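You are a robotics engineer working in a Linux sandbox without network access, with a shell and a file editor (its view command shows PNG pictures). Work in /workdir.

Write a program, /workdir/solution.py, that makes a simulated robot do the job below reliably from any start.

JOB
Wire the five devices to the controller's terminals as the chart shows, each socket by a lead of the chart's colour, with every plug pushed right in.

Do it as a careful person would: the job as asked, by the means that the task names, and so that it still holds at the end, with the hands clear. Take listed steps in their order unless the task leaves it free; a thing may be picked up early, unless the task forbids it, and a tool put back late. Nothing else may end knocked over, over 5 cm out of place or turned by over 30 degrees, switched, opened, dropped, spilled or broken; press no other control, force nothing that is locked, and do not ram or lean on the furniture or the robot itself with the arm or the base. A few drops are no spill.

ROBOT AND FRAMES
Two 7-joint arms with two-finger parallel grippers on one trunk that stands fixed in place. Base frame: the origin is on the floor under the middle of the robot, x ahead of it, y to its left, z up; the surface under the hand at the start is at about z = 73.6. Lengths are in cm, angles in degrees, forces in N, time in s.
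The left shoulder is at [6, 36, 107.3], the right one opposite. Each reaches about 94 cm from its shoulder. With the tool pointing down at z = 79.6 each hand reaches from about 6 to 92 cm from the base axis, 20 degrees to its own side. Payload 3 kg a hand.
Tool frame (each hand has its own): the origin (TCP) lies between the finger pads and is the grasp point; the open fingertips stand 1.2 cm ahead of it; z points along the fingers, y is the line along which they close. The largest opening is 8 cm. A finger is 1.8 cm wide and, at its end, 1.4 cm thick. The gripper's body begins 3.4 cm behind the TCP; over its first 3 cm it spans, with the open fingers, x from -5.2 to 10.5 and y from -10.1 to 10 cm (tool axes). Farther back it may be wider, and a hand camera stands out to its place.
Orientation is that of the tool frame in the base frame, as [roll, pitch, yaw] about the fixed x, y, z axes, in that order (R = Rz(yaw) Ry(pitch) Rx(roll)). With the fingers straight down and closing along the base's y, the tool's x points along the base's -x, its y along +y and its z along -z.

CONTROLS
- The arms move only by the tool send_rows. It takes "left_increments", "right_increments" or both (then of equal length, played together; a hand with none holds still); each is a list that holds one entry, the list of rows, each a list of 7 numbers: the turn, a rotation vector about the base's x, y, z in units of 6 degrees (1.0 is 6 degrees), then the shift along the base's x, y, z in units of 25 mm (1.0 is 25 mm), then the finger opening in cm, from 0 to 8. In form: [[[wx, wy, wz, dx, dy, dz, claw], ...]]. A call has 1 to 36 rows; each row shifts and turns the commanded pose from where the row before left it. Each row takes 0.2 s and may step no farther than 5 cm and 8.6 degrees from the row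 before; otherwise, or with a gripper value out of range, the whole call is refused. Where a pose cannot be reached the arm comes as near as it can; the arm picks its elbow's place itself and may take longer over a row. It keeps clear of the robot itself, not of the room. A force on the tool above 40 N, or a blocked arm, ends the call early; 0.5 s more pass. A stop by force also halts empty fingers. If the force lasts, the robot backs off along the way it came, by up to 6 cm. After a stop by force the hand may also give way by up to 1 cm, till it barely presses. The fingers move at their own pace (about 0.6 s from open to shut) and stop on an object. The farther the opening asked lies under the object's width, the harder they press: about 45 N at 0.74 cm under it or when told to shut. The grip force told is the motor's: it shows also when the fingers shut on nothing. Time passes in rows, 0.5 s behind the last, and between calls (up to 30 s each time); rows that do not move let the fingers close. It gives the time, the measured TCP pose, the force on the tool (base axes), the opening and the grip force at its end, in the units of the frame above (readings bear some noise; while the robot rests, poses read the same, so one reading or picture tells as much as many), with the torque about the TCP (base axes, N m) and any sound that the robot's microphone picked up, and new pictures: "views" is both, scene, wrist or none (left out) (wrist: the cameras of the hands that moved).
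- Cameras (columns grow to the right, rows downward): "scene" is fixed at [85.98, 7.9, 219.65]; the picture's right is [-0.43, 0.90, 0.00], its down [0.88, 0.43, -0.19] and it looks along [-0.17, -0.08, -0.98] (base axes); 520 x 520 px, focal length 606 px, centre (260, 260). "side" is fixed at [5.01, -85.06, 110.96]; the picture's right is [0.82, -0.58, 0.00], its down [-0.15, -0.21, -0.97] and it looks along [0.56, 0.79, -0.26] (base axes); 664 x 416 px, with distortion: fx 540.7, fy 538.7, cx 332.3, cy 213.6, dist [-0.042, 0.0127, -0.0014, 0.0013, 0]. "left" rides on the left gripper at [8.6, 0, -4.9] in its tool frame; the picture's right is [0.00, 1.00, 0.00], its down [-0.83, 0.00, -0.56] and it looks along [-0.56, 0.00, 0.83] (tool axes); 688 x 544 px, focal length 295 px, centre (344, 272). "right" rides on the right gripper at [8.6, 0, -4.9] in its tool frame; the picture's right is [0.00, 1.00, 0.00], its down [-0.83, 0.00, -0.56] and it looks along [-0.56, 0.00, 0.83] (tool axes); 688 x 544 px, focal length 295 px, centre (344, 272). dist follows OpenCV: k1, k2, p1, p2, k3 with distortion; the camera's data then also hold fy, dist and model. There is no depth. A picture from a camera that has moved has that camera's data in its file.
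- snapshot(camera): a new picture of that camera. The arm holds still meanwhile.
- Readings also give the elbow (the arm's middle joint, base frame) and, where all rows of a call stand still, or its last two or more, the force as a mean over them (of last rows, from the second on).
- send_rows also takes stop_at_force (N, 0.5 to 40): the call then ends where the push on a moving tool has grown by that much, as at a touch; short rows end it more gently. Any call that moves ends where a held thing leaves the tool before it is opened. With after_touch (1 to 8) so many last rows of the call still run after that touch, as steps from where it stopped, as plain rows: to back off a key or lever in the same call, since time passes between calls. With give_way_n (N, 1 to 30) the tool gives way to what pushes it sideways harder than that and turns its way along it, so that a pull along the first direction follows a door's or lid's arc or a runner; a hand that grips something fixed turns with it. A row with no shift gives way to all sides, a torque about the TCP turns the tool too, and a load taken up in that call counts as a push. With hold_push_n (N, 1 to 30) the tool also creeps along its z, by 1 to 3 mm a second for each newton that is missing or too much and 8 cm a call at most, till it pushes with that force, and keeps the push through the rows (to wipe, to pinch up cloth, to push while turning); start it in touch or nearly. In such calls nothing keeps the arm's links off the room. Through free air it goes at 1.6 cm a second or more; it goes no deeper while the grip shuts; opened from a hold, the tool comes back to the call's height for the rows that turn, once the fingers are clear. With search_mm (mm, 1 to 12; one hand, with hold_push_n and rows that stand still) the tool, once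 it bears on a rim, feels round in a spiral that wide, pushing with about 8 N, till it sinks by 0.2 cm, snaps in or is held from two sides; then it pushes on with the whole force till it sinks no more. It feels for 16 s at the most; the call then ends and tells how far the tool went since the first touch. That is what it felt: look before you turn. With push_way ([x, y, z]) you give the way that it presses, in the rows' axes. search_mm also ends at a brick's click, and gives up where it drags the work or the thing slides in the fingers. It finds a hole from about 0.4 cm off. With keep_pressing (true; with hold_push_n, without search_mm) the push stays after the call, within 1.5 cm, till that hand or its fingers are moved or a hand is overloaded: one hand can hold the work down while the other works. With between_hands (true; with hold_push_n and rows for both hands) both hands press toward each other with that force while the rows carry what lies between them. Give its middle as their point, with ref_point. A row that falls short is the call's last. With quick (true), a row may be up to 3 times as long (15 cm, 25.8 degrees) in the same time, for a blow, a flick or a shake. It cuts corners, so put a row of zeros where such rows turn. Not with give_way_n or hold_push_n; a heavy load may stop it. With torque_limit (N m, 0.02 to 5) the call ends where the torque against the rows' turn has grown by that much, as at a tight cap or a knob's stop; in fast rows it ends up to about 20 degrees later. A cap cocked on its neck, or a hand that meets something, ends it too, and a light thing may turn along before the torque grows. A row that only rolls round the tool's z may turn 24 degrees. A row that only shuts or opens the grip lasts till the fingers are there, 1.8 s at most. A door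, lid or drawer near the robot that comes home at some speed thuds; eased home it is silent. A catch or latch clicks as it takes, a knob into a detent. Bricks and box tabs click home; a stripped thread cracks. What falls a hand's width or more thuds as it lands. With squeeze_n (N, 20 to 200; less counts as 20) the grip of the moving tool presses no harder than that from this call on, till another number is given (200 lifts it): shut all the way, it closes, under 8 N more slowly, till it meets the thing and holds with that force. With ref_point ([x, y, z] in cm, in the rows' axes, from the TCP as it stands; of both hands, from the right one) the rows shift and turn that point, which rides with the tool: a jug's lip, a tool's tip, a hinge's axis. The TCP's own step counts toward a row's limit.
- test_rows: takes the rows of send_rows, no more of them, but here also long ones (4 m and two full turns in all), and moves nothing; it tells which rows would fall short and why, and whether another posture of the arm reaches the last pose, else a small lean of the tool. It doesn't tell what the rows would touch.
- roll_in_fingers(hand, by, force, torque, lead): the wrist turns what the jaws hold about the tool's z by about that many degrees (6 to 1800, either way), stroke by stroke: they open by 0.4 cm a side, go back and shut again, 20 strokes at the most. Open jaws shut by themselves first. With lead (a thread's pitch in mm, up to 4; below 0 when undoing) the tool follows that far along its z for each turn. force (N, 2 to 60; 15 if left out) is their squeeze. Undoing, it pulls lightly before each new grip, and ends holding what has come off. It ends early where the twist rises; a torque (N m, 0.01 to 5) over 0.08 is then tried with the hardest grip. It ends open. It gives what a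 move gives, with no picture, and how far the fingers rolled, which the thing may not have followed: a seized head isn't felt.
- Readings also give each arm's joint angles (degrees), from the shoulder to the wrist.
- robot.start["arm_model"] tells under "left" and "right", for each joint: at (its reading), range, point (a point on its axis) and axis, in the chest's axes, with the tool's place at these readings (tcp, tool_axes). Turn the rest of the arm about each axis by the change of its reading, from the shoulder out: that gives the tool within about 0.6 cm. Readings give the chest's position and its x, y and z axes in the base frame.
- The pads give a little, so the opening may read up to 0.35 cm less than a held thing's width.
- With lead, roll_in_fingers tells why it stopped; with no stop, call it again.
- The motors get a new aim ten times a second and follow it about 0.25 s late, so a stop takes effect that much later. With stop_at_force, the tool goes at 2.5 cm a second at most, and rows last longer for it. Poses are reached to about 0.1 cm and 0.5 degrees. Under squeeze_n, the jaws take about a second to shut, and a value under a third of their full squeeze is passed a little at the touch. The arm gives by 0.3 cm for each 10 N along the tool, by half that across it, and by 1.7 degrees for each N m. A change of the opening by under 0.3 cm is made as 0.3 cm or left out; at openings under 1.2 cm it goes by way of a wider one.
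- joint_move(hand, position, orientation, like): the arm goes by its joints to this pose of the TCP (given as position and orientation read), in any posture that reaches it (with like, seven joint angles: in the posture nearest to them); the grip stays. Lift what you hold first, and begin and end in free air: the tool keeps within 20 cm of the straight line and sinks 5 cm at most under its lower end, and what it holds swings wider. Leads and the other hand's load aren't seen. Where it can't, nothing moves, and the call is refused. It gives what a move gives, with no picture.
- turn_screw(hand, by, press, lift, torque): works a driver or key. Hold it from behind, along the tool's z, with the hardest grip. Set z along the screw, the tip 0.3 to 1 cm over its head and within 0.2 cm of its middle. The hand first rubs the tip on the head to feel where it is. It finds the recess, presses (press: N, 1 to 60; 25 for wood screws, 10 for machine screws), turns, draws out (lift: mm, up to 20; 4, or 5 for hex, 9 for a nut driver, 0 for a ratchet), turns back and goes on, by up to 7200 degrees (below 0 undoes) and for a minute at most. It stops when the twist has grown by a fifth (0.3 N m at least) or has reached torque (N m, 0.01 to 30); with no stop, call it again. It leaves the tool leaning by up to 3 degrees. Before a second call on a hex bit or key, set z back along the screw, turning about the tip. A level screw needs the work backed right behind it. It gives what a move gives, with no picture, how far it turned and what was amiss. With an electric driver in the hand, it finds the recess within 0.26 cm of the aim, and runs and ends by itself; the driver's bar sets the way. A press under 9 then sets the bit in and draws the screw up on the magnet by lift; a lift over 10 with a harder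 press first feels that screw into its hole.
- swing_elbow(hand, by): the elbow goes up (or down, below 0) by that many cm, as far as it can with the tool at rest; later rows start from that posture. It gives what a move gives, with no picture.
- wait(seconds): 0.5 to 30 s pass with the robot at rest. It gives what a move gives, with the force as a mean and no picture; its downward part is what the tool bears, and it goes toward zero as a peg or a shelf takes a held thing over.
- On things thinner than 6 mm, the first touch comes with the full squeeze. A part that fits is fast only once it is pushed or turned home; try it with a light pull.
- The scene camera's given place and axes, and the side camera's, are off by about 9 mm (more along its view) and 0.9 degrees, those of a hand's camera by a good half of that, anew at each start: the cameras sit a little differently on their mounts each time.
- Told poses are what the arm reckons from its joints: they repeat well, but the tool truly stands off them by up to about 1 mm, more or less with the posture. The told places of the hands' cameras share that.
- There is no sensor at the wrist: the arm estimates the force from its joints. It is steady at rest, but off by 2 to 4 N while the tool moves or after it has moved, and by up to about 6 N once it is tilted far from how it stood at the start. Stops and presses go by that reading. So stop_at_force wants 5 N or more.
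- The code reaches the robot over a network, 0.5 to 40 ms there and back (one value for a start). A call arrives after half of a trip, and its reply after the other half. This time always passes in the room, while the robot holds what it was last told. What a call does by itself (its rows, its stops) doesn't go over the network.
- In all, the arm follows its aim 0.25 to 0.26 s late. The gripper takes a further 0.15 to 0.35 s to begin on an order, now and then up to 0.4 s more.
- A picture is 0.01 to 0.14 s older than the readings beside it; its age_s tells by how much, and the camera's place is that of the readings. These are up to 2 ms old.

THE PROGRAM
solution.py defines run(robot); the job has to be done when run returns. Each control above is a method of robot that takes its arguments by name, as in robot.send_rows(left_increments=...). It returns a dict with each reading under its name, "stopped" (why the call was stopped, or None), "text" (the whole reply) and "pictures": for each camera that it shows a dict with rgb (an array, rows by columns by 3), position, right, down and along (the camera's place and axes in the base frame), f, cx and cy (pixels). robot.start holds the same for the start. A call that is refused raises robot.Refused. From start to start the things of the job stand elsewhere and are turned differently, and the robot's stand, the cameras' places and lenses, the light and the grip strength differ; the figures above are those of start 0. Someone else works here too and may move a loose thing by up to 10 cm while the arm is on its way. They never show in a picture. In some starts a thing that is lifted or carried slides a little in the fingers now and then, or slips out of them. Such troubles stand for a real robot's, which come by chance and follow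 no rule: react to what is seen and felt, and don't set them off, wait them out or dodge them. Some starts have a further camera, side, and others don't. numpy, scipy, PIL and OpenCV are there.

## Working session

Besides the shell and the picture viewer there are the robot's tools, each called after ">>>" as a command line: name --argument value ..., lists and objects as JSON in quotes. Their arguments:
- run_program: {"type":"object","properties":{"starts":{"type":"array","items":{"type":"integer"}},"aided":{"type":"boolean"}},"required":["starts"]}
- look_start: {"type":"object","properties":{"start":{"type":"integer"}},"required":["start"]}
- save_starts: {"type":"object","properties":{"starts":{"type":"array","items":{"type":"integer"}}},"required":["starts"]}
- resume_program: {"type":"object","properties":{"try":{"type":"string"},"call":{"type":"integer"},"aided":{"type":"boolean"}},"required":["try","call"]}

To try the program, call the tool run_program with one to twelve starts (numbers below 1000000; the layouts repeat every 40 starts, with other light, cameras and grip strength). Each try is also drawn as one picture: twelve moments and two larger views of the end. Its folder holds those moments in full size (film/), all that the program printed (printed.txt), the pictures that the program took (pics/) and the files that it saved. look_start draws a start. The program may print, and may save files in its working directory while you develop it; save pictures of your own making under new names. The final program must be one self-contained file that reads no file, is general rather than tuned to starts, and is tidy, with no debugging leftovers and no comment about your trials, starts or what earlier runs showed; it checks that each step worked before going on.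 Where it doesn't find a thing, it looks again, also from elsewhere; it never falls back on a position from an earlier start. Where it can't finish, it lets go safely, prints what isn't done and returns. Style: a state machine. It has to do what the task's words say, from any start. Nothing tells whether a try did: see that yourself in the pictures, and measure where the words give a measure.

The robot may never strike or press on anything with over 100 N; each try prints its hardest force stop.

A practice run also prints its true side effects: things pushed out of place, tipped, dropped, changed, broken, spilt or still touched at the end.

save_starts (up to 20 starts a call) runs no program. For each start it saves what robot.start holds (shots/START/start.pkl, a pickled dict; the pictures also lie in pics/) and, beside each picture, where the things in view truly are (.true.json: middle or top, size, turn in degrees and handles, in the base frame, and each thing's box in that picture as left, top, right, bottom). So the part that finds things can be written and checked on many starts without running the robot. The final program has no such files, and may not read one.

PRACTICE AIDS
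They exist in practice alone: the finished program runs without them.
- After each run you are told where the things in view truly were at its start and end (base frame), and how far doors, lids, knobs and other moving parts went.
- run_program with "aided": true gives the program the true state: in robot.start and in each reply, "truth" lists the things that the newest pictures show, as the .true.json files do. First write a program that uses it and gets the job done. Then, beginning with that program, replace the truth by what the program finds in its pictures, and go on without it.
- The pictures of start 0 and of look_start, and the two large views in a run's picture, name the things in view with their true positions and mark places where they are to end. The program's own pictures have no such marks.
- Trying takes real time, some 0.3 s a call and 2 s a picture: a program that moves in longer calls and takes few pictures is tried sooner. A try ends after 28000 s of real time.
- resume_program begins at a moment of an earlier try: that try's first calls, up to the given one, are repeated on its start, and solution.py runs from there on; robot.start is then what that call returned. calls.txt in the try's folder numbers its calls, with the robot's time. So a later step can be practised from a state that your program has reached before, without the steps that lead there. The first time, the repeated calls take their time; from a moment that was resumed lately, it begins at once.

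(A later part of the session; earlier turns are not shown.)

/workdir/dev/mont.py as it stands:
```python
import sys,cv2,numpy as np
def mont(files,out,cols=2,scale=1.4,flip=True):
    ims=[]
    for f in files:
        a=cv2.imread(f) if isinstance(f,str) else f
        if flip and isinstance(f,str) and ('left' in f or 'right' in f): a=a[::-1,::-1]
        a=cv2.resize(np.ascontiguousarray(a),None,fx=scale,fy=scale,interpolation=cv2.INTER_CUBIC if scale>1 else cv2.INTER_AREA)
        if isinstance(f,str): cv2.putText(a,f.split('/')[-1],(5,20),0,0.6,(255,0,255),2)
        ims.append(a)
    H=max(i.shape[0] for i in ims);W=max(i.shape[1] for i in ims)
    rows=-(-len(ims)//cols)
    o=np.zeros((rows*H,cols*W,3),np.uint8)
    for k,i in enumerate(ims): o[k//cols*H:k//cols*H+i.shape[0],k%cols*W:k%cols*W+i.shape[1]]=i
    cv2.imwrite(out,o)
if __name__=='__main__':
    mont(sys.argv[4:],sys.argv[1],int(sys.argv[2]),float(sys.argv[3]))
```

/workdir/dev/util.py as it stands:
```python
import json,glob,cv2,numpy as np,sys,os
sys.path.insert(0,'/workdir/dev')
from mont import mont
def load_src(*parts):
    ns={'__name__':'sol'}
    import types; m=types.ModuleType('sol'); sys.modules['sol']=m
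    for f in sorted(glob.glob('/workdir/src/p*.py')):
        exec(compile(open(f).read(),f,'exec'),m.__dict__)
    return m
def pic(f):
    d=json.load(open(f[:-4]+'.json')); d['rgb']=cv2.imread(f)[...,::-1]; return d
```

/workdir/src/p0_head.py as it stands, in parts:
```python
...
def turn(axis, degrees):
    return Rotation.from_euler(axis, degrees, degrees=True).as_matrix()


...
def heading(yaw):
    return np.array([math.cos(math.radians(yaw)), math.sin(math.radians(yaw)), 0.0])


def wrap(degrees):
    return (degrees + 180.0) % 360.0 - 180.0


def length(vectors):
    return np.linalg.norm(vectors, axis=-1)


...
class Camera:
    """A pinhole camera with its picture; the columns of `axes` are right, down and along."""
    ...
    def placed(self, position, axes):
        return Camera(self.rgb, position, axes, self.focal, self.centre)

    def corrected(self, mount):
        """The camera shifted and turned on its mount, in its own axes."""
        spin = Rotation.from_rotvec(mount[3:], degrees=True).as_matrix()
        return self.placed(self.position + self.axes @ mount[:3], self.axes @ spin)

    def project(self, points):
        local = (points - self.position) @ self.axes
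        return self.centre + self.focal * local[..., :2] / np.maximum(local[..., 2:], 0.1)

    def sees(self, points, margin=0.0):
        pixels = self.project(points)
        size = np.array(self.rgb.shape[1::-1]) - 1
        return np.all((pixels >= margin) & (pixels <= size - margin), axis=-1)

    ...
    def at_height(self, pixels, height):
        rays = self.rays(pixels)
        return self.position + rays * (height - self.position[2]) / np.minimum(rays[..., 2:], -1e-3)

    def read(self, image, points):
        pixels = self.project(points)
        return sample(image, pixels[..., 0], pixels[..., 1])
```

View /workdir/tmp/a.png

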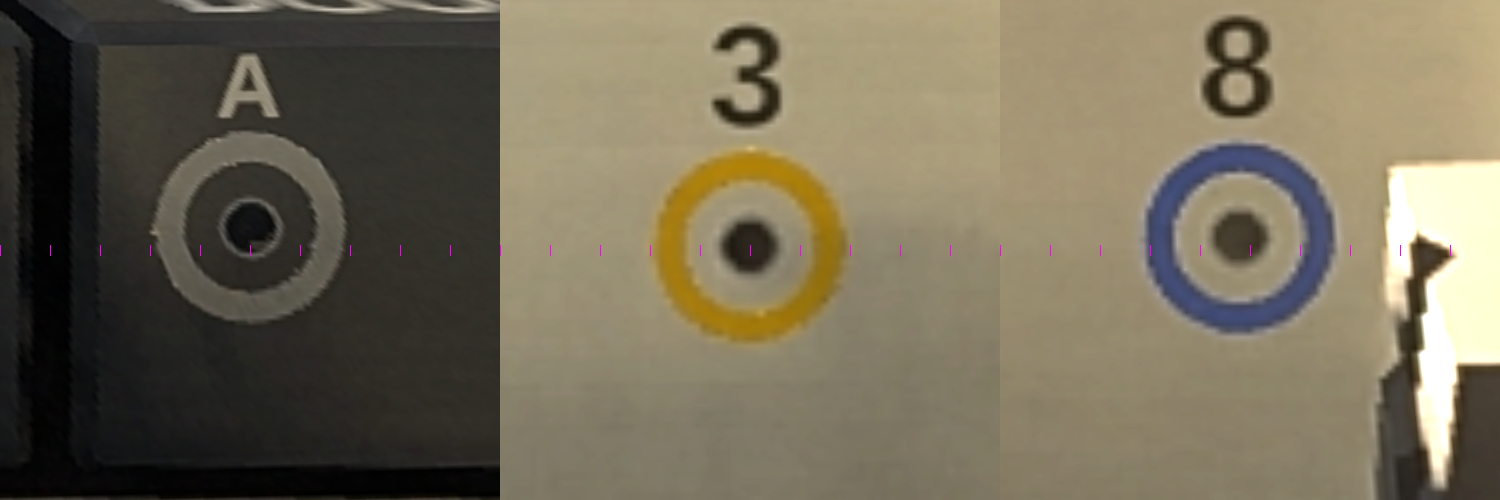

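```bash
cd /workdir; cat > src/p2_bench.py <<'E'


# ---------------------------------------------------------------- the bench

def ring_template(row, size):
    """A socket's ring, light on dark, at `size` pixels to the nominal cm."""
    half = round(1.1 * size)
    radius = np.hypot(*np.mgrid[-half:half + 1, -half:half + 1])

    def disc(edge):
        return np.clip(edge * size - radius + 0.5, 0, 1)

    ring = disc(RING_RADII[1]) - disc(RING_RADII[0])
    if row == TERMINAL_ROW:
        ring += 0.7 * disc(HOLE_RADIUS)
    return cv2.GaussianBlur(ring.astype(np.float32), (0, 0), 0.07 * size)


def ring_images(rgb):
    """One grey picture for each row of sockets, in which that row's rings are light."""
    darkest = np.log(rgb.min(axis=2).astype(np.float32) + 25)
    return darkest, -darkest


def upright_grid(centre, yaw, half_width, half_height, size):
    across = np.arange(-round(half_width * size), round(half_width * size) + 1) / size
    upward = np.arange(-round(half_height * size), round(half_height * size) + 1) / size
    return centre + across[None, :, None] * heading(yaw + 90) + upward[:, None, None] * UP


def match_rings(camera, image, template, grid):
    """How ring-like the picture is at the grid's inner points, and those points."""
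    scores = cv2.matchTemplate(camera.read(image, grid), template, cv2.TM_CCOEFF_NORMED)
    half = len(template) // 2
    return scores, grid[half:-half, half:-half]


def peak_offset(before, peak, after):
    return 0.5 * (before - after) / min(before - 2 * peak + after, -1e-9)


def search_sockets(camera):
    """The best rough place of both socket rows in a picture, as (score, x, y, z, yaw)."""
    size = 20 / PITCH
    images = ring_images(camera.rgb)
    templates = [ring_template(row, size) for row in (DEVICE_ROW, TERMINAL_ROW)]
    best = (-1.0, 0.0, 0.0, 0.0, 0.0)
    for yaw in np.arange(-21.0, 21.1, 3.5):
        for distance in 12.0 * 1.05 ** np.arange(34):
            middle = np.append((camera.position + distance * heading(yaw))[:2], BENCH_HEIGHT)
            total = 0.0
            for row in (TERMINAL_ROW, DEVICE_ROW):
                centre = middle + ROW_DEPTH[row] * heading(yaw) + ROW_HEIGHT[row] * UP
                grid = upright_grid(centre, yaw, 50.0, 4.0, size)
                scores, points = match_rings(camera, images[row], templates[row], grid)
                total = total + cv2.dilate(np.clip(scores, 0.35, 0.8), np.ones((5, 7)))
            span = total.shape[1] - 180
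            comb = sum(total[:, 20 * k:20 * k + span] for k in range(10)) / 20
            comb = cv2.blur(comb, (5, 3))
            i, j = np.unravel_index(comb.argmax(), comb.shape)
            place = points[i, j + 90] - ROW_HEIGHT[DEVICE_ROW] * UP
            best = max(best, (float(comb[i, j]), *place, yaw))
    return best


class Bench:
    """Where the sockets are and how the hand cameras sit on their mounts."""

    def __init__(self, x=0.0, y=0.0, z=0.0, yaw=0.0):
        self.values = np.concatenate([[x, y, z, yaw, 1.0], np.zeros(12)])
        self.sightings = []

    @property
    def origin(self):
        return self.values[:3]

    @property
    def axes(self):
        return turn("z", self.values[3])

    @property
    def scale(self):
        return self.values[4]

    def socket(self, row, index):
        return self.scale * np.array([ROW_DEPTH[row], (4.5 - index) * PITCH, ROW_HEIGHT[row]])

    def camera(self, hand, told):
        """A hand camera, as told in the base frame, at its true place in the bench frame."""
        true = told.corrected(self.values[5:11] if hand == "left" else self.values[11:])
        return true.placed((true.position - self.origin) @ self.axes, self.axes.T @ true.axes)

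    def find_ring(self, camera, images, row, index, reach):
        """The point of the socket's face at which its ring is seen, or None."""
        expected = self.socket(row, index)
        if not camera.sees(expected, 14):
            return None
        size = 20.0
        half = 1.1 * self.scale + reach
        scores, points = match_rings(camera, images[row], ring_template(row, size * self.scale),
                                     upright_grid(expected, 0.0, half, half, size))
        i, j = np.unravel_index(scores.argmax(), scores.shape)
        if scores[i, j] < 0.7 or i in (0, len(scores) - 1) or j in (0, len(scores) - 1):
            return None
        return points[i, j] + np.array([0.0, peak_offset(*scores[i, j - 1:j + 2]),
                                        peak_offset(*scores[i - 1:i + 2, j])]) / size

    def sight(self, views, reach):
        self.sightings = []
        for hand, told in views:
            camera, images = self.camera(hand, told), ring_images(told.rgb)
            found = {(row, index): self.find_ring(camera, images, row, index, reach)
                     for row in (DEVICE_ROW, TERMINAL_ROW) for index in range(10)}
            sockets = [socket for socket, point in found.items() if point is not None]
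            if len(sockets) >= 3:
                pixels = camera.project(np.array([found[socket] for socket in sockets]))
                self.sightings.append((hand, told, sockets, pixels))

    def misses(self):
        """How far, in pixels, each ring was seen from where it is reckoned to be."""
        return np.concatenate([
            self.camera(hand, told).project(np.array([self.socket(*s) for s in sockets])) - pixels
            for hand, told, sockets, pixels in self.sightings])

    def adjust(self):
        """Fits the bench's place and scale and both camera mounts to the rings seen."""
        usual = np.concatenate([[BENCH_HEIGHT, 0.0, 1.0], np.zeros(12)])
        spread = np.array([1.0, 30.0, 0.03] + ([0.4] * 3 + [0.5] * 3) * 2)

        def errors(values):
            self.values = values
            return np.concatenate([self.misses().ravel() / 0.6, (values[2:] - usual) / spread])

        self.values = least_squares(errors, self.values, loss="soft_l1", x_scale="jac").x

    def count_from_the_left(self):
        """Shifts the rows by whole sockets until the terminals' colours are in their order."""
        circle = np.array([[0.0, math.cos(a), math.sin(a)] for a in np.arange(12) * math.pi / 6])
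        seen = []
        for hand, told, sockets, _ in self.sightings:
            camera = self.camera(hand, told)
            for index in (index for row, index in sockets if row == TERMINAL_ROW):
                ring, face = (np.log(camera.read(camera.rgb, self.socket(TERMINAL_ROW, index)
                                                 + radius * circle) + 10.0) for radius in (0.8, 1.4))
                seen.append((index, nearest_colour(np.median(ring, 0) - np.median(face, 0))))
        shift = max(range(-6, 7), key=lambda by: sum(
            0 <= index + by < 10 and TERMINAL_COLOURS[index + by] == colour
            for index, colour in seen) - 0.1 * abs(by))
        self.values[:3] += shift * PITCH * self.scale * self.axes[:, 1]

    def fit(self, views):
        """Refines the bench on (hand, camera) views; tells whether they bear it out."""
        for reach in (1.4, 1.0, 0.5):
            self.sight(views, reach)
            if not self.sightings:
                return False
            self.adjust()
            if reach > 1.0:
                self.count_from_the_left()
        sockets = {socket for _, _, seen, _ in self.sightings for socket in seen}
        return len(sockets) >= 14 and np.median(length(self.misses())) < 1.0
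E
cat > src/p3_leads.py <<'E'


HUES = np.array([0.0, 48.0, 135.0, 215.0])
def chroma(logs):
    red, green, blue = np.moveaxis(logs, -1, 0)
    return np.stack([red - (green + blue) / 2, 0.866 * (green - blue)], axis=-1)
def nearest_colour(logs):
    c = chroma(logs)
    return int(np.abs(wrap(math.degrees(math.atan2(c[1], c[0])) - HUES)).argmin())
E
cat > dev/t_bench.py <<'E'
from util import *
import time
S=load_src()
for d in sorted(glob.glob('runs/007*')):
    st=int(d.split('start')[1])
    fs={h:sorted(glob.glob(f'{d}/pics/*_{h}.png'))[1:] for h in S.HANDS}
    if not fs['left']: continue
    V=lambda ks:[(h,S.Camera.of(pic(fs[h][k]))) for h in S.HANDS for k in ks]
    t=time.time()
    r=[S.search_sockets(c) for h,c in V([1])]
    t1=time.time()-t
    b=S.Bench(*max(r)[1:]); ok=b.fit(V([1])); v1=b.values[:5].copy()
    ok2=b.fit(V([0,1,2,3]))
    T=json.load(open(f'shots/{st}/pics/000_scene.true.json'))['things']
    print(st,np.round(r,2).tolist(),'%.1f'%t1,ok,v1.round(2),ok2,b.values[:5].round(3),len(b.misses()),np.median(S.length(b.misses())).round(2),T[1]['size'],T[1]['foot_top_z'],'%.1f'%(time.time()-t))
    print('    ',b.values[5:].round(2))
E
python3 dev/t_bench.py
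```

```text
0 [[0.7, 62.55, -6.95, 74.18, -3.5], [0.75, 63.32, -7.5, 74.56, -3.5]] 2.0 True [63.42 -7.53 74.04 -2.78  1.01] True [63.867 -7.589 73.621 -2.874  1.021] 117 0.17 [1.3, 1.3, 5.7] [73.6, 74.9] 3.0
     [ 0.12  0.23  0.29  0.06  0.14 -0.13 -0.02 -0.21  0.2   0.42 -0.06  0.22]
1 [[0.7, 54.81, 2.19, 73.63, 10.5], [0.73, 56.25, 0.99, 72.15, 10.5]] 1.9 True [56.04  1.59 72.43  9.5   1.02] True [55.569  1.452 73.22   9.847  0.995] 121 0.23 [1.2, 1.2, 5.5] [73.2, 74.4] 2.9
     [-0.8   0.27  0.77 -0.01  0.29 -0.57  0.56  0.55 -0.65 -0.02  0.04 -0.4 ]
10 [[0.7, 59.91, -15.76, 74.56, -14.0], [0.74, 60.18, -14.85, 74.37, -14.0]] 1.9 True [ 59.69 -14.63  74.71 -13.66   0.99] True [ 59.841 -15.368  74.816 -14.069   1.005] 114 0.18 [1.3, 1.3, 5.6] [74.8, 76.2] 2.8
     [ 0.07  0.3   0.54  0.   -0.25  0.08 -0.56 -0.   -1.09  0.26  0.18  0.44]
20 [[0.77, 60.73, 24.05, 73.82, 14.0], [0.66, 60.44, 21.08, 73.63, 14.0]] 1.8 True [59.82 24.05 73.79 13.87  1.  ] True [59.693 23.581 73.739 14.002  0.986] 110 0.36 [1.2, 1.2, 5.5] [73.6, 74.8] 2.8
     [-0.64 -0.27  0.61  0.3   0.47 -0.24  0.05  0.27 -0.1   0.14 -0.35  0.18]
23 [[0.7, 63.47, -15.83, 73.63, -10.5], [0.74, 63.69, -16.35, 73.08, -10.5]] 1.9 True [ 63.6  -15.94  73.16 -11.02   1.01] True [ 63.162 -15.866  73.213 -11.08    1.001] 116 0.13 [1.2, 1.2, 5.6] [73.1, 74.5] 2.8
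     [-0.28 -0.03  0.41  0.06  0.13  0.56  0.35 -0.11 -0.31  0.18  0.1  -0.32]
5 [[0.7, 54.63, -1.31, 74.92, 3.5], [0.73, 54.99, -2.7, 74.92, 7.0]] 1.9 True [55.48 -2.25 74.18  5.68  1.05] True [54.462 -2.416 75.028  5.635  1.022] 124 0.22 [1.3, 1.3, 5.7] [75.0, 76.3] 2.8
     [-0.85 -0.08 -0.31 -0.17  0.2  -0.46  0.49  0.04 -0.62  0.26 -0.33  0.19]
6 [[0.66, 54.73, -8.33, 71.6, 10.5], [0.78, 53.81, -7.57, 72.33, 10.5]] 1.8 True [53.51 -7.84 73.12  9.81  0.96] True [53.701 -7.768 73.062  9.901  0.954] 110 0.2 [1.2, 1.2, 5.3] [73.0, 74.2] 2.7
     [-0.02  0.07 -0.77 -0.17 -0.37 -0.28 -0.09  0.02  0.72 -0.28  0.14  0.3 ]
8 [[0.65, 55.4, -15.96, 72.52, -7.0], [0.75, 56.83, -15.69, 72.33, -10.5]] 1.7 True [ 55.96 -15.92  72.72  -8.68   0.96] True [ 55.66  -16.129  73.366  -8.832   0.952] 122 0.22 [1.2, 1.2, 5.3] [73.3, 74.5] 2.6
     [-0.41  0.49 -0.24 -0.44  0.38  0.48 -0.08  0.23 -0.49  0.59 -0.    0.11]
9 [[0.78, 62.76, 4.59, 73.63, 10.5], [0.72, 63.49, 5.53, 73.82, 10.5]] 1.7 True [62.69  4.86 74.02 10.88  0.99] True [62.806  4.509 74.015 10.914  0.965] 130 0.16 [1.2, 1.2, 5.4] [74.0, 75.2] 2.5
     [-0.36  0.45  0.94 -0.08  0.39  0.39 -0.12 -0.24  1.21 -0.1   0.28  0.22]
```

```bash
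cd /workdir; cat > dev/t_col.py <<'E'
from util import *
import pickle
S=load_src()
data=[]
for d in sorted(glob.glob('runs/007*')):
    fs={h:sorted(glob.glob(f'{d}/pics/*_{h}.png'))[1:] for h in S.HANDS}
    if not fs['left']: continue
    V=lambda ks:[(h,S.Camera.of(pic(fs[h][k]))) for h in S.HANDS for k in ks]
    b=S.Bench(*max(S.search_sockets(c) for h,c in V([1]))[1:]); b.fit(V([1])); b.fit(V([0,1,2,3]))
    data.append((d,b.values,fs))
pickle.dump(data,open('tmp/d007.pkl','wb'))
ims=[];hs=[]
for d,v,fs in data:
    b=S.Bench(); b.values=v
    for h in S.HANDS:
        c=b.camera(h,S.Camera.of(pic(fs[h][3])))
        px=np.stack(np.mgrid[:544,:688][::-1],-1); P=c.at_height(px,0)
        m=(P[...,0]>-21)&(P[...,0]<25)&(np.abs(P[...,1])<50)&~((np.abs(P[...,1])<27)&(P[...,0]>-1))&(px[...,1]<340)
        L=np.log(cv2.GaussianBlur(c.rgb.astype('f'),(0,0),.7)+10); w=np.median(L[m],0); C=S.chroma(L-w)
        H=np.histogram2d(-C[m][:,1],C[m][:,0],160,[[-2,2],[-2,2]])[0]
        H=cv2.resize(cv2.applyColorMap(np.clip(np.log1p(H)*50,0,255).astype('u1'),cv2.COLORMAP_INFERNO),(320,320))
        cv2.circle(H,(160,160),int(.3*80),(0,255,0));cv2.circle(H,(160,160),80,(0,255,0))
        cv2.putText(H,d[9:]+h+str(np.exp(w).astype(int)-10),(3,15),0,.5,(255,255,255)); hs.append(H)
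mont(hs,'tmp/a.png',6,1)
E
python3 dev/t_col.py
```

```text
(no output)
```

View /workdir/tmp/a.png

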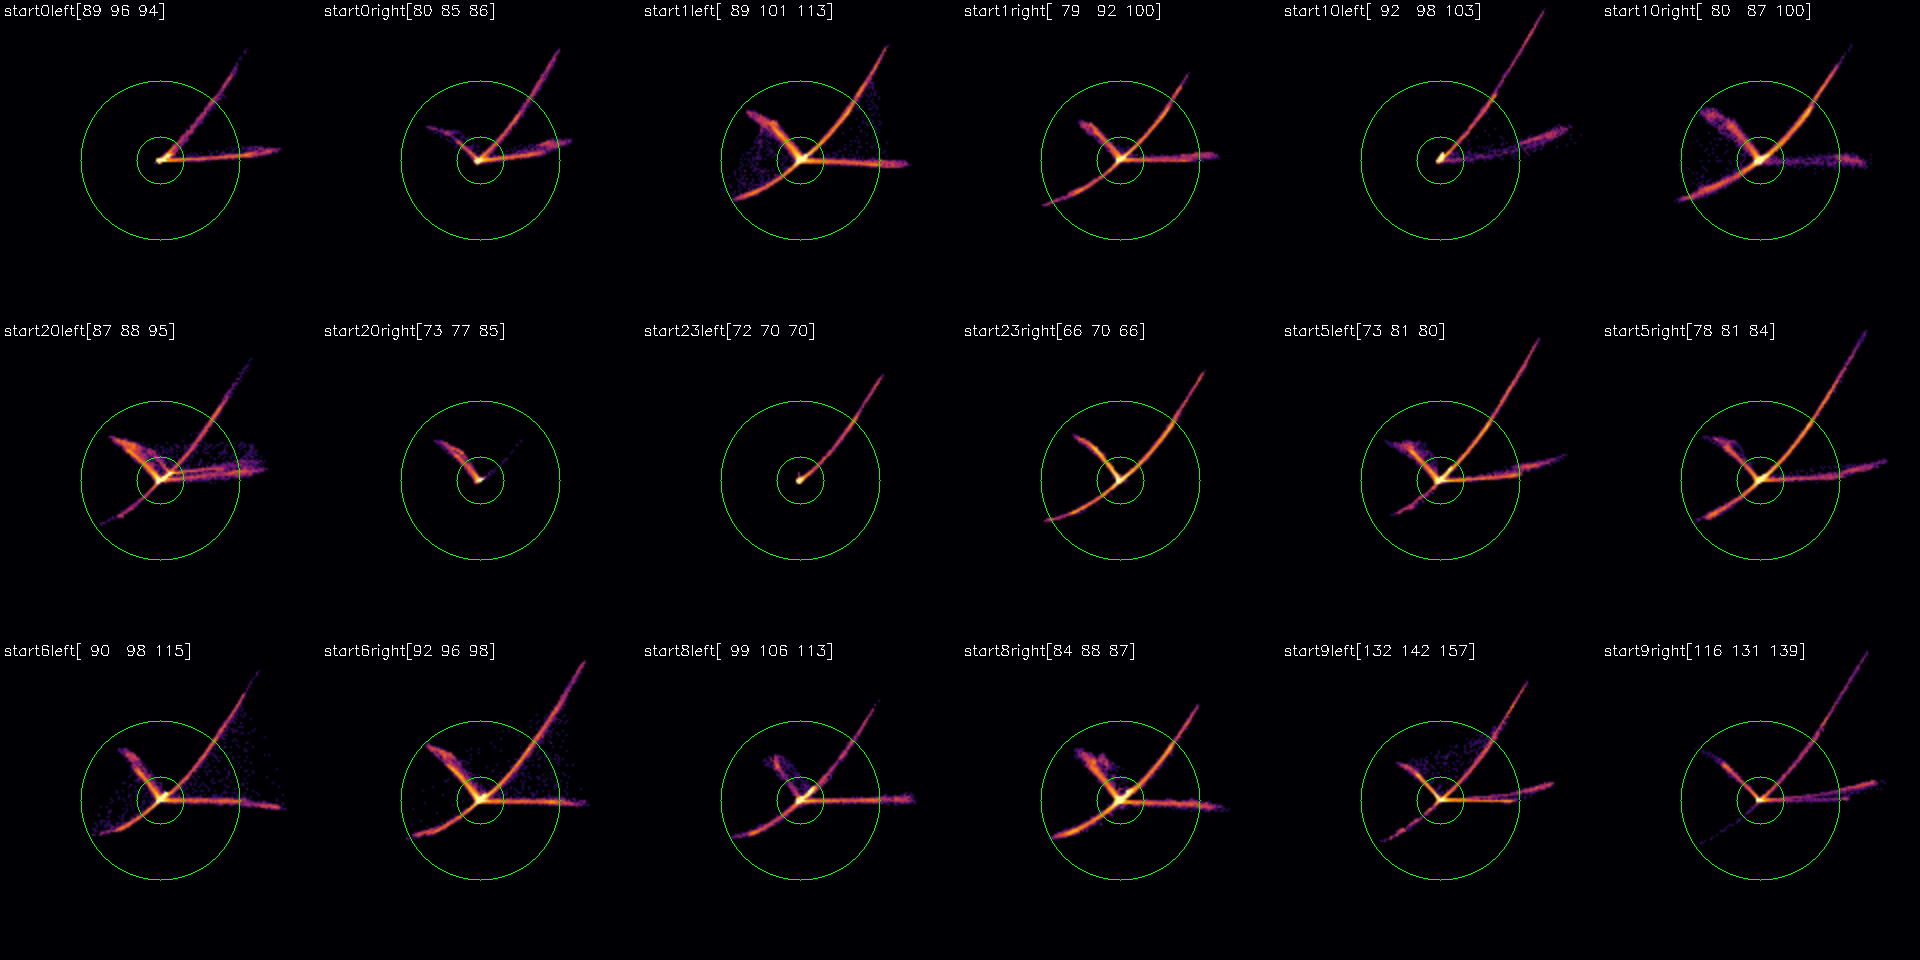

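```bash
cd /workdir; cat > dev/t_chart.py <<'E'
from util import *
import pickle
from scipy import ndimage
S=load_src()
data=pickle.load(open('tmp/d007.pkl','rb'))
d,v,fs=[x for x in data if x[0].endswith('start0')][0]
b=S.Bench(); b.values=v
cs=[b.camera(h,S.Camera.of(pic(fs[h][k]))) for h in S.HANDS for k in (0,2)]
ims=[]
for c in cs:
    u,w=c.project(np.array([20,-8,14.])).astype(int)
    u0=int(np.clip(u-160,0,688-320)); v0=int(np.clip(w-120,0,544-240)); print(u0,v0)
    ims.append(c.rgb[v0:v0+240,u0:u0+320,::-1])
mont(ims,'tmp/a.png',2,3)
c=b.camera('left',S.Camera.of(pic('runs/003_start0/pics/016_left.png')))
P=(np.array([51.9,5.6,74.25])-b.origin)@b.axes; dr=S.heading(-78.7-v[3]); r=P-c.position; n=np.cross(r,dr); n/=S.length(n)
print(np.degrees(np.arccos(r@dr/S.length(r))), b.scale)
A,B=np.meshgrid(np.arange(-4,4,.008),np.arange(-1.2,1.2,.008))
o=np.ascontiguousarray(c.read(c.rgb,P+b.scale*(A[...,None]*dr+B[...,None]*n))[...,::-1])
cv2.imwrite('tmp/b.png',cv2.convertScaleAbs(o,alpha=1.6))
E
python3 dev/t_chart.py
```

```text
0 278
127 304
187 284
57 304
109.37981433874032 1.0211253039649406
```

View /workdir/tmp/a.png

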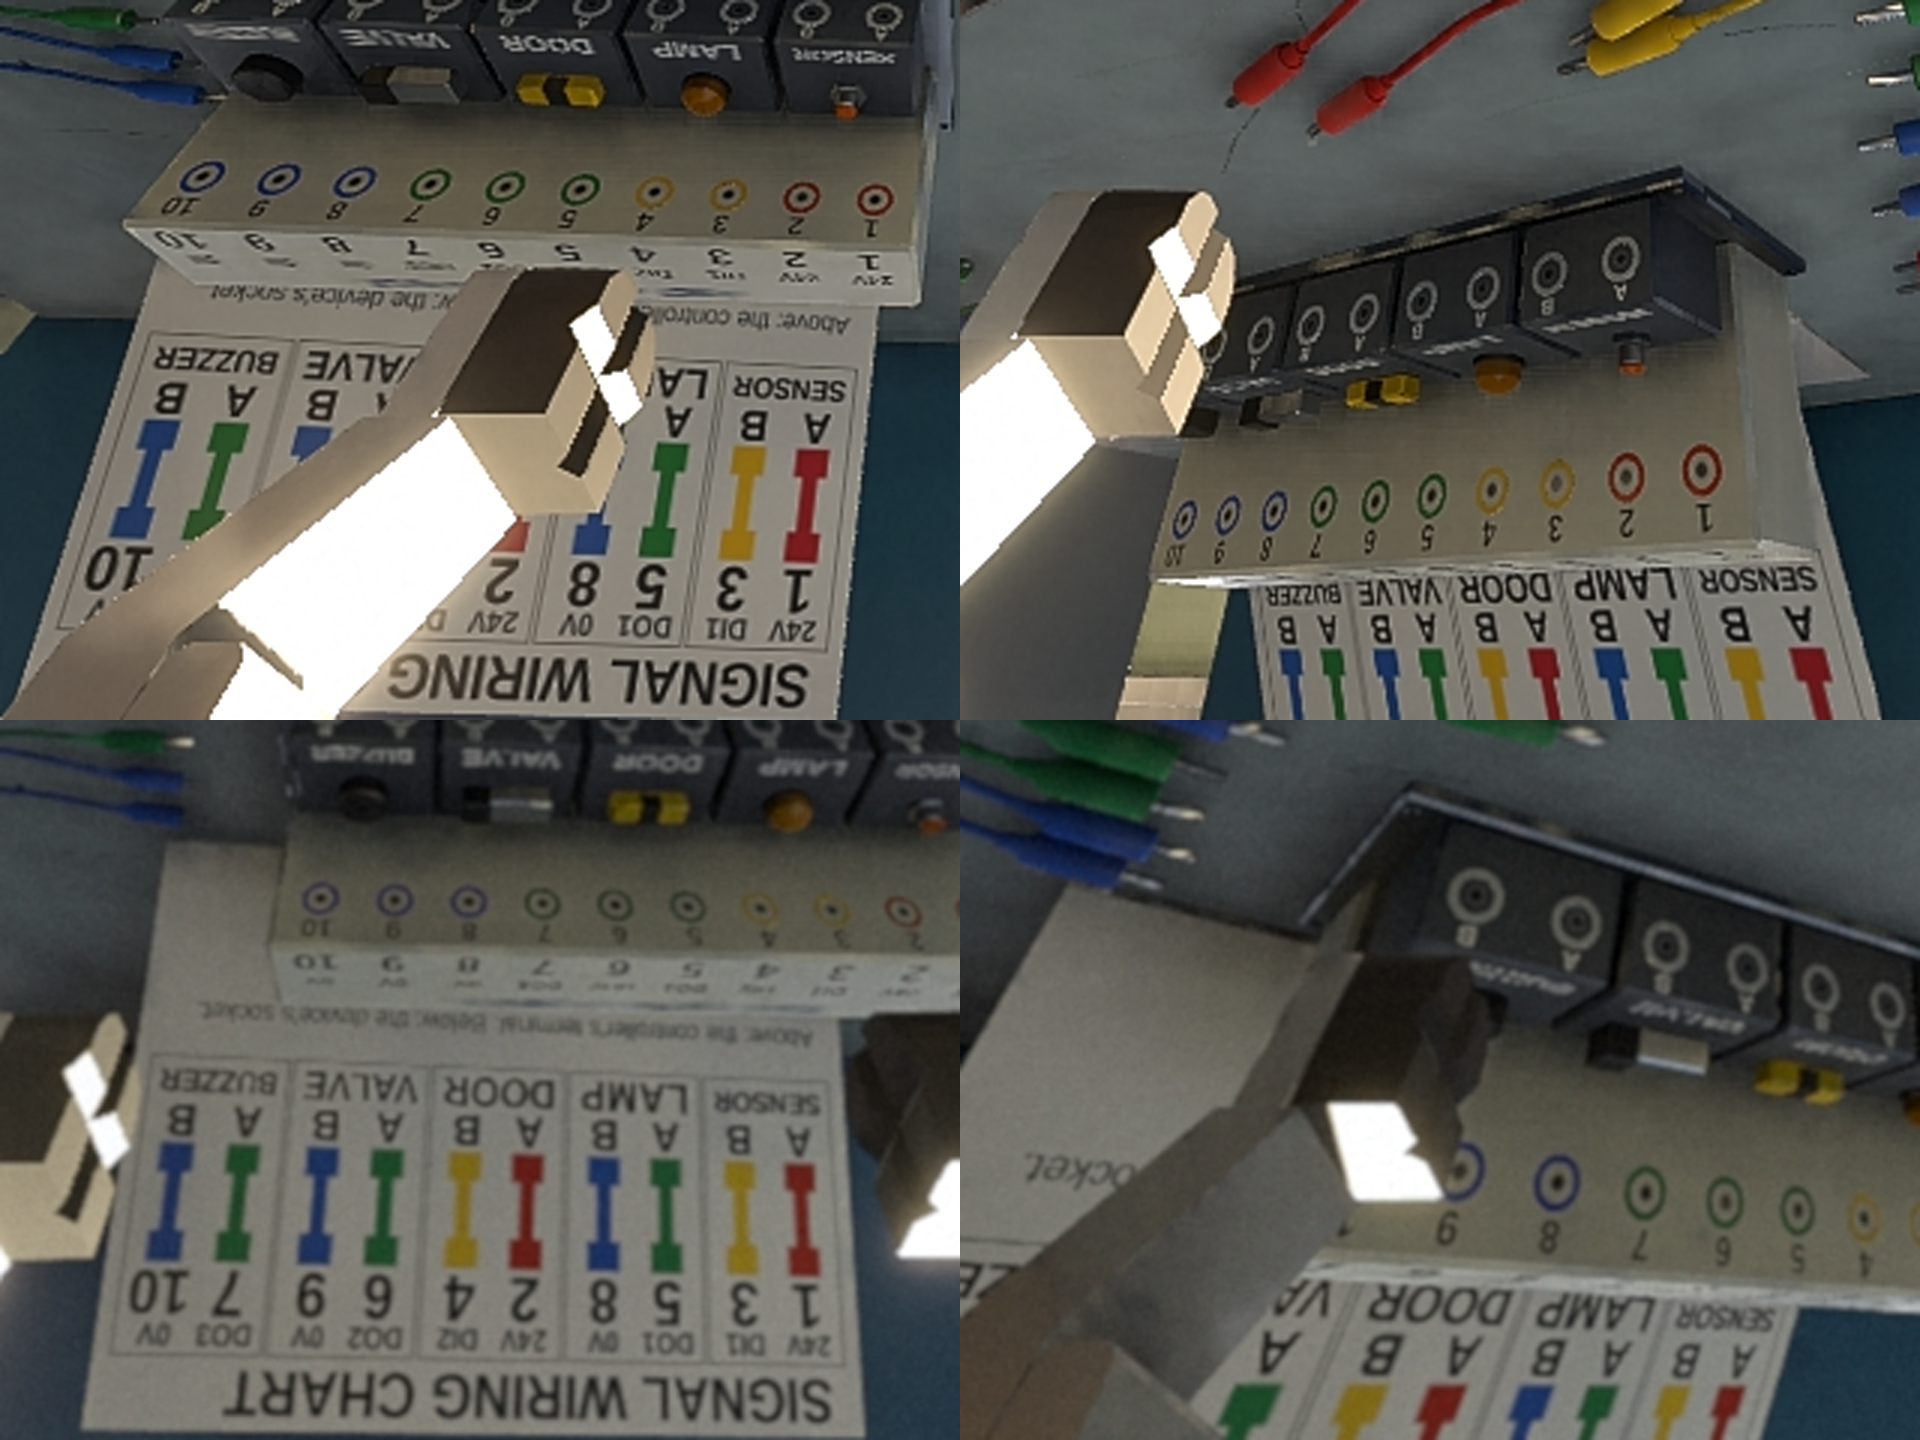

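View /workdir/tmp/b.png

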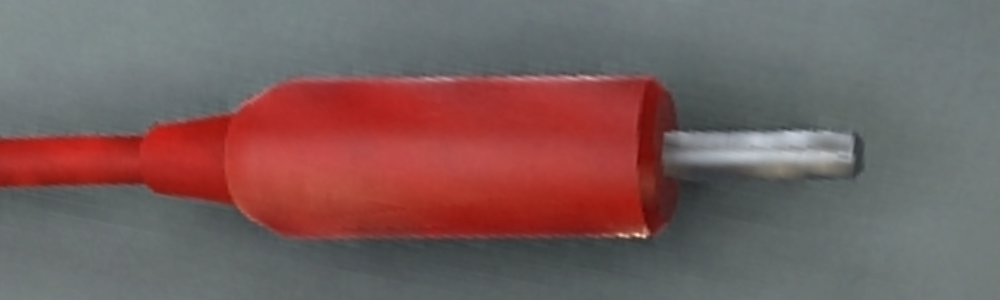

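```bash
cd /workdir && ls -la . src dev tmp runs | head -120 && cat src/p0_head.py
```

```text
.:
total 40
drwxr-xr-x  9 agent agent 4096 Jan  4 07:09 .
drwxr-xr-x 22 root  root  4096 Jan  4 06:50 ..
drwxr-xr-x  2 agent agent 4096 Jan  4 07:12 dev
drwxr-xr-x  2 agent agent 4096 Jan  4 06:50 pics
drwxr-xr-x 20 agent agent 4096 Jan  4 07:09 runs
drwxr-xr-x 30 agent agent 4096 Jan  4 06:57 shots
-rw-r--r--  1 agent agent 3015 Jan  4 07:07 solution.py
drwxr-xr-x  2 agent agent 4096 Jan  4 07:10 src
drwxr-xr-x  3 agent agent 4096 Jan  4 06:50 start0
drwxr-xr-x  2 agent agent 4096 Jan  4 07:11 tmp

dev:
total 40
drwxr-xr-x 2 agent agent 4096 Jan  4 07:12 .
drwxr-xr-x 9 agent agent 4096 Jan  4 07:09 ..
-rw-r--r-- 1 agent agent 2664 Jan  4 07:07 base0.py
-rw-r--r-- 1 agent agent  839 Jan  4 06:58 mont.py
-rw-r--r-- 1 agent agent 1418 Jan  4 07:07 ortho0.py
-rw-r--r-- 1 agent agent  794 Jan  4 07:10 t_bench.py
-rw-r--r-- 1 agent agent  965 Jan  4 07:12 t_chart.py
-rw-r--r-- 1 agent agent 1278 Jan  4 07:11 t_col.py
-rw-r--r-- 1 agent agent 2193 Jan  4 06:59 tri0.py
-rw-r--r-- 1 agent agent  429 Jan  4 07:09 util.py

runs:
total 80
drwxr-xr-x 20 agent agent 4096 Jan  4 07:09 .
drwxr-xr-x  9 agent agent 4096 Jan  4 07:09 ..
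drwxr-xr-x  4 agent agent 4096 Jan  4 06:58 003_start0
drwxr-xr-x  4 agent agent 4096 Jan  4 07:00 004_start0
drwxr-xr-x  4 agent agent 4096 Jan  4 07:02 005_start0
drwxr-xr-x  4 agent agent 4096 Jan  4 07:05 006_start0
drwxr-xr-x  4 agent agent 4096 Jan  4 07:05 006_start40
drwxr-xr-x  4 agent agent 4096 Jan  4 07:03 006_start80
drwxr-xr-x  4 agent agent 4096 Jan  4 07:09 007_start0
drwxr-xr-x  4 agent agent 4096 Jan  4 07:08 007_start1
drwxr-xr-x  4 agent agent 4096 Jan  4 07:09 007_start10
drwxr-xr-x  4 agent agent 4096 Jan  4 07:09 007_start13
drwxr-xr-x  4 agent agent 4096 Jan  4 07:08 007_start14
drwxr-xr-x  4 agent agent 4096 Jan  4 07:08 007_start2
drwxr-xr-x  4 agent agent 4096 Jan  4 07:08 007_start20
drwxr-xr-x  4 agent agent 4096 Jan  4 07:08 007_start23
drwxr-xr-x  4 agent agent 4096 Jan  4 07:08 007_start5
drwxr-xr-x  4 agent agent 4096 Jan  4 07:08 007_start6
drwxr-xr-x  4 agent agent 4096 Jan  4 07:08 007_start8
drwxr-xr-x  4 agent agent 4096 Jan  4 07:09 007_start9

src:
total 24
drwxr-xr-x 2 agent agent 4096 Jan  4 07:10 .
drwxr-xr-x 9 agent agent 4096 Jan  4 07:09 ..
-rw-r--r-- 1 agent agent 4078 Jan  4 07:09 p0_head.py
-rw-r--r-- 1 agent agent 7435 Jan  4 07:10 p2_bench.py
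-rw-r--r-- 1 agent agent  322 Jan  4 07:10 p3_leads.py

tmp:
total 14336
drwxr-xr-x 2 agent agent    4096 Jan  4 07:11 .
drwxr-xr-x 9 agent agent    4096 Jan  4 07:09 ..
-rw-r--r-- 1 agent agent 3050260 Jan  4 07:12 a.png
-rw-r--r-- 1 agent agent  200886 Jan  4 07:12 b.png
-rw-r--r-- 1 agent agent    5269 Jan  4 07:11 d007.pkl
-rw-r--r-- 1 agent agent 3708712 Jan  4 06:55 sc0.png
-rw-r--r-- 1 agent agent 3831378 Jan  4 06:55 sc1.png
-rw-r--r-- 1 agent agent 3860203 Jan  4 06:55 sc2.png
"""Wires five devices to a controller with ten patch leads.

Lengths are in cm and angles in degrees. Most of the work is done in the bench
frame: its origin lies on the bench under the middle of the devices' front, x
points into the sockets, y to the left and z up.
"""
import math
from dataclasses import dataclass, field

import cv2
import numpy as np
from scipy import ndimage
from scipy.optimize import least_squares
from scipy.spatial import cKDTree
from scipy.spatial.transform import Rotation

HANDS = ("left", "right")
SIDE = {"left": 1, "right": -1}
OTHER = {"left": "right", "right": "left"}
RED, YELLOW, GREEN, BLUE = range(4)
COLOUR_NAMES = ("red", "yellow", "green", "blue")
DEVICES = ("SENSOR", "LAMP", "DOOR", "VALVE", "BUZZER")
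DEVICE_ROW, TERMINAL_ROW = 0, 1

# The wiring chart: for each device socket, from the left, its terminal and colour.
CHART = ((1, RED), (3, YELLOW), (5, GREEN), (8, BLUE), (2, RED),
         (4, YELLOW), (6, GREEN), (9, BLUE), (7, GREEN), (10, BLUE))
TERMINAL_COLOURS = [colour for _, colour in sorted(CHART)]

# Nominal sizes of the equipment; its true scale is measured.
BENCH_HEIGHT = 74.0
PITCH = 3.7
ROW_DEPTH = (0.0, 6.5)
ROW_HEIGHT = (3.3, 10.1)
RING_RADII = (0.62, 0.95)
HOLE_RADIUS = 0.27

DOWN = np.diag([-1.0, 1.0, -1.0])
UP = np.array([0.0, 0.0, 1.0])


def turn(axis, degrees):
    return Rotation.from_euler(axis, degrees, degrees=True).as_matrix()


def tool_axes(yaw=0.0, tilt=0.0):
    """Fingers down with the camera behind them, facing `yaw`; `tilt` swings them ahead."""
    return turn("z", yaw) @ turn("y", -tilt) @ DOWN


def heading(yaw):
    return np.array([math.cos(math.radians(yaw)), math.sin(math.radians(yaw)), 0.0])


def wrap(degrees):
    return (degrees + 180.0) % 360.0 - 180.0


def length(vectors):
    return np.linalg.norm(vectors, axis=-1)


def sample(image, u, v):
    """Bilinear values of an image at columns `u` and rows `v`; zero outside it."""
    u, v = np.asarray(u, np.float32), np.asarray(v, np.float32)
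    rows = u.shape[0] if u.ndim > 1 else 1
    values = cv2.remap(image, u.reshape(rows, -1), v.reshape(rows, -1), cv2.INTER_LINEAR)
    return values.reshape(u.shape + image.shape[2:])


class Camera:
    """A pinhole camera with its picture; the columns of `axes` are right, down and along."""

    def __init__(self, rgb, position, axes, focal, centre):
        self.rgb, self.position, self.axes = rgb, position, axes
        self.focal, self.centre = focal, centre

    @classmethod
    def of(cls, picture):
        axes = np.column_stack([picture[key] for key in ("right", "down", "along")])
        return cls(np.ascontiguousarray(picture["rgb"], np.uint8),
                   np.array(picture["position"], float), Rotation.from_matrix(axes).as_matrix(),
                   picture["f"], np.array([picture["cx"], picture["cy"]]) - 0.5)

    def placed(self, position, axes):
        return Camera(self.rgb, position, axes, self.focal, self.centre)

    def corrected(self, mount):
        """The camera shifted and turned on its mount, in its own axes."""
        spin = Rotation.from_rotvec(mount[3:], degrees=True).as_matrix()
        return self.placed(self.position + self.axes @ mount[:3], self.axes @ spin)

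    def project(self, points):
        local = (points - self.position) @ self.axes
        return self.centre + self.focal * local[..., :2] / np.maximum(local[..., 2:], 0.1)

    def sees(self, points, margin=0.0):
        pixels = self.project(points)
        size = np.array(self.rgb.shape[1::-1]) - 1
        return np.all((pixels >= margin) & (pixels <= size - margin), axis=-1)

    def rays(self, pixels):
        plane = (np.asarray(pixels, float) - self.centre) / self.focal
        return plane @ self.axes[:, :2].T + self.axes[:, 2]

    def at_height(self, pixels, height):
        rays = self.rays(pixels)
        return self.position + rays * (height - self.position[2]) / np.minimum(rays[..., 2:], -1e-3)

    def read(self, image, points):
        pixels = self.project(points)
        return sample(image, pixels[..., 0], pixels[..., 1])
```

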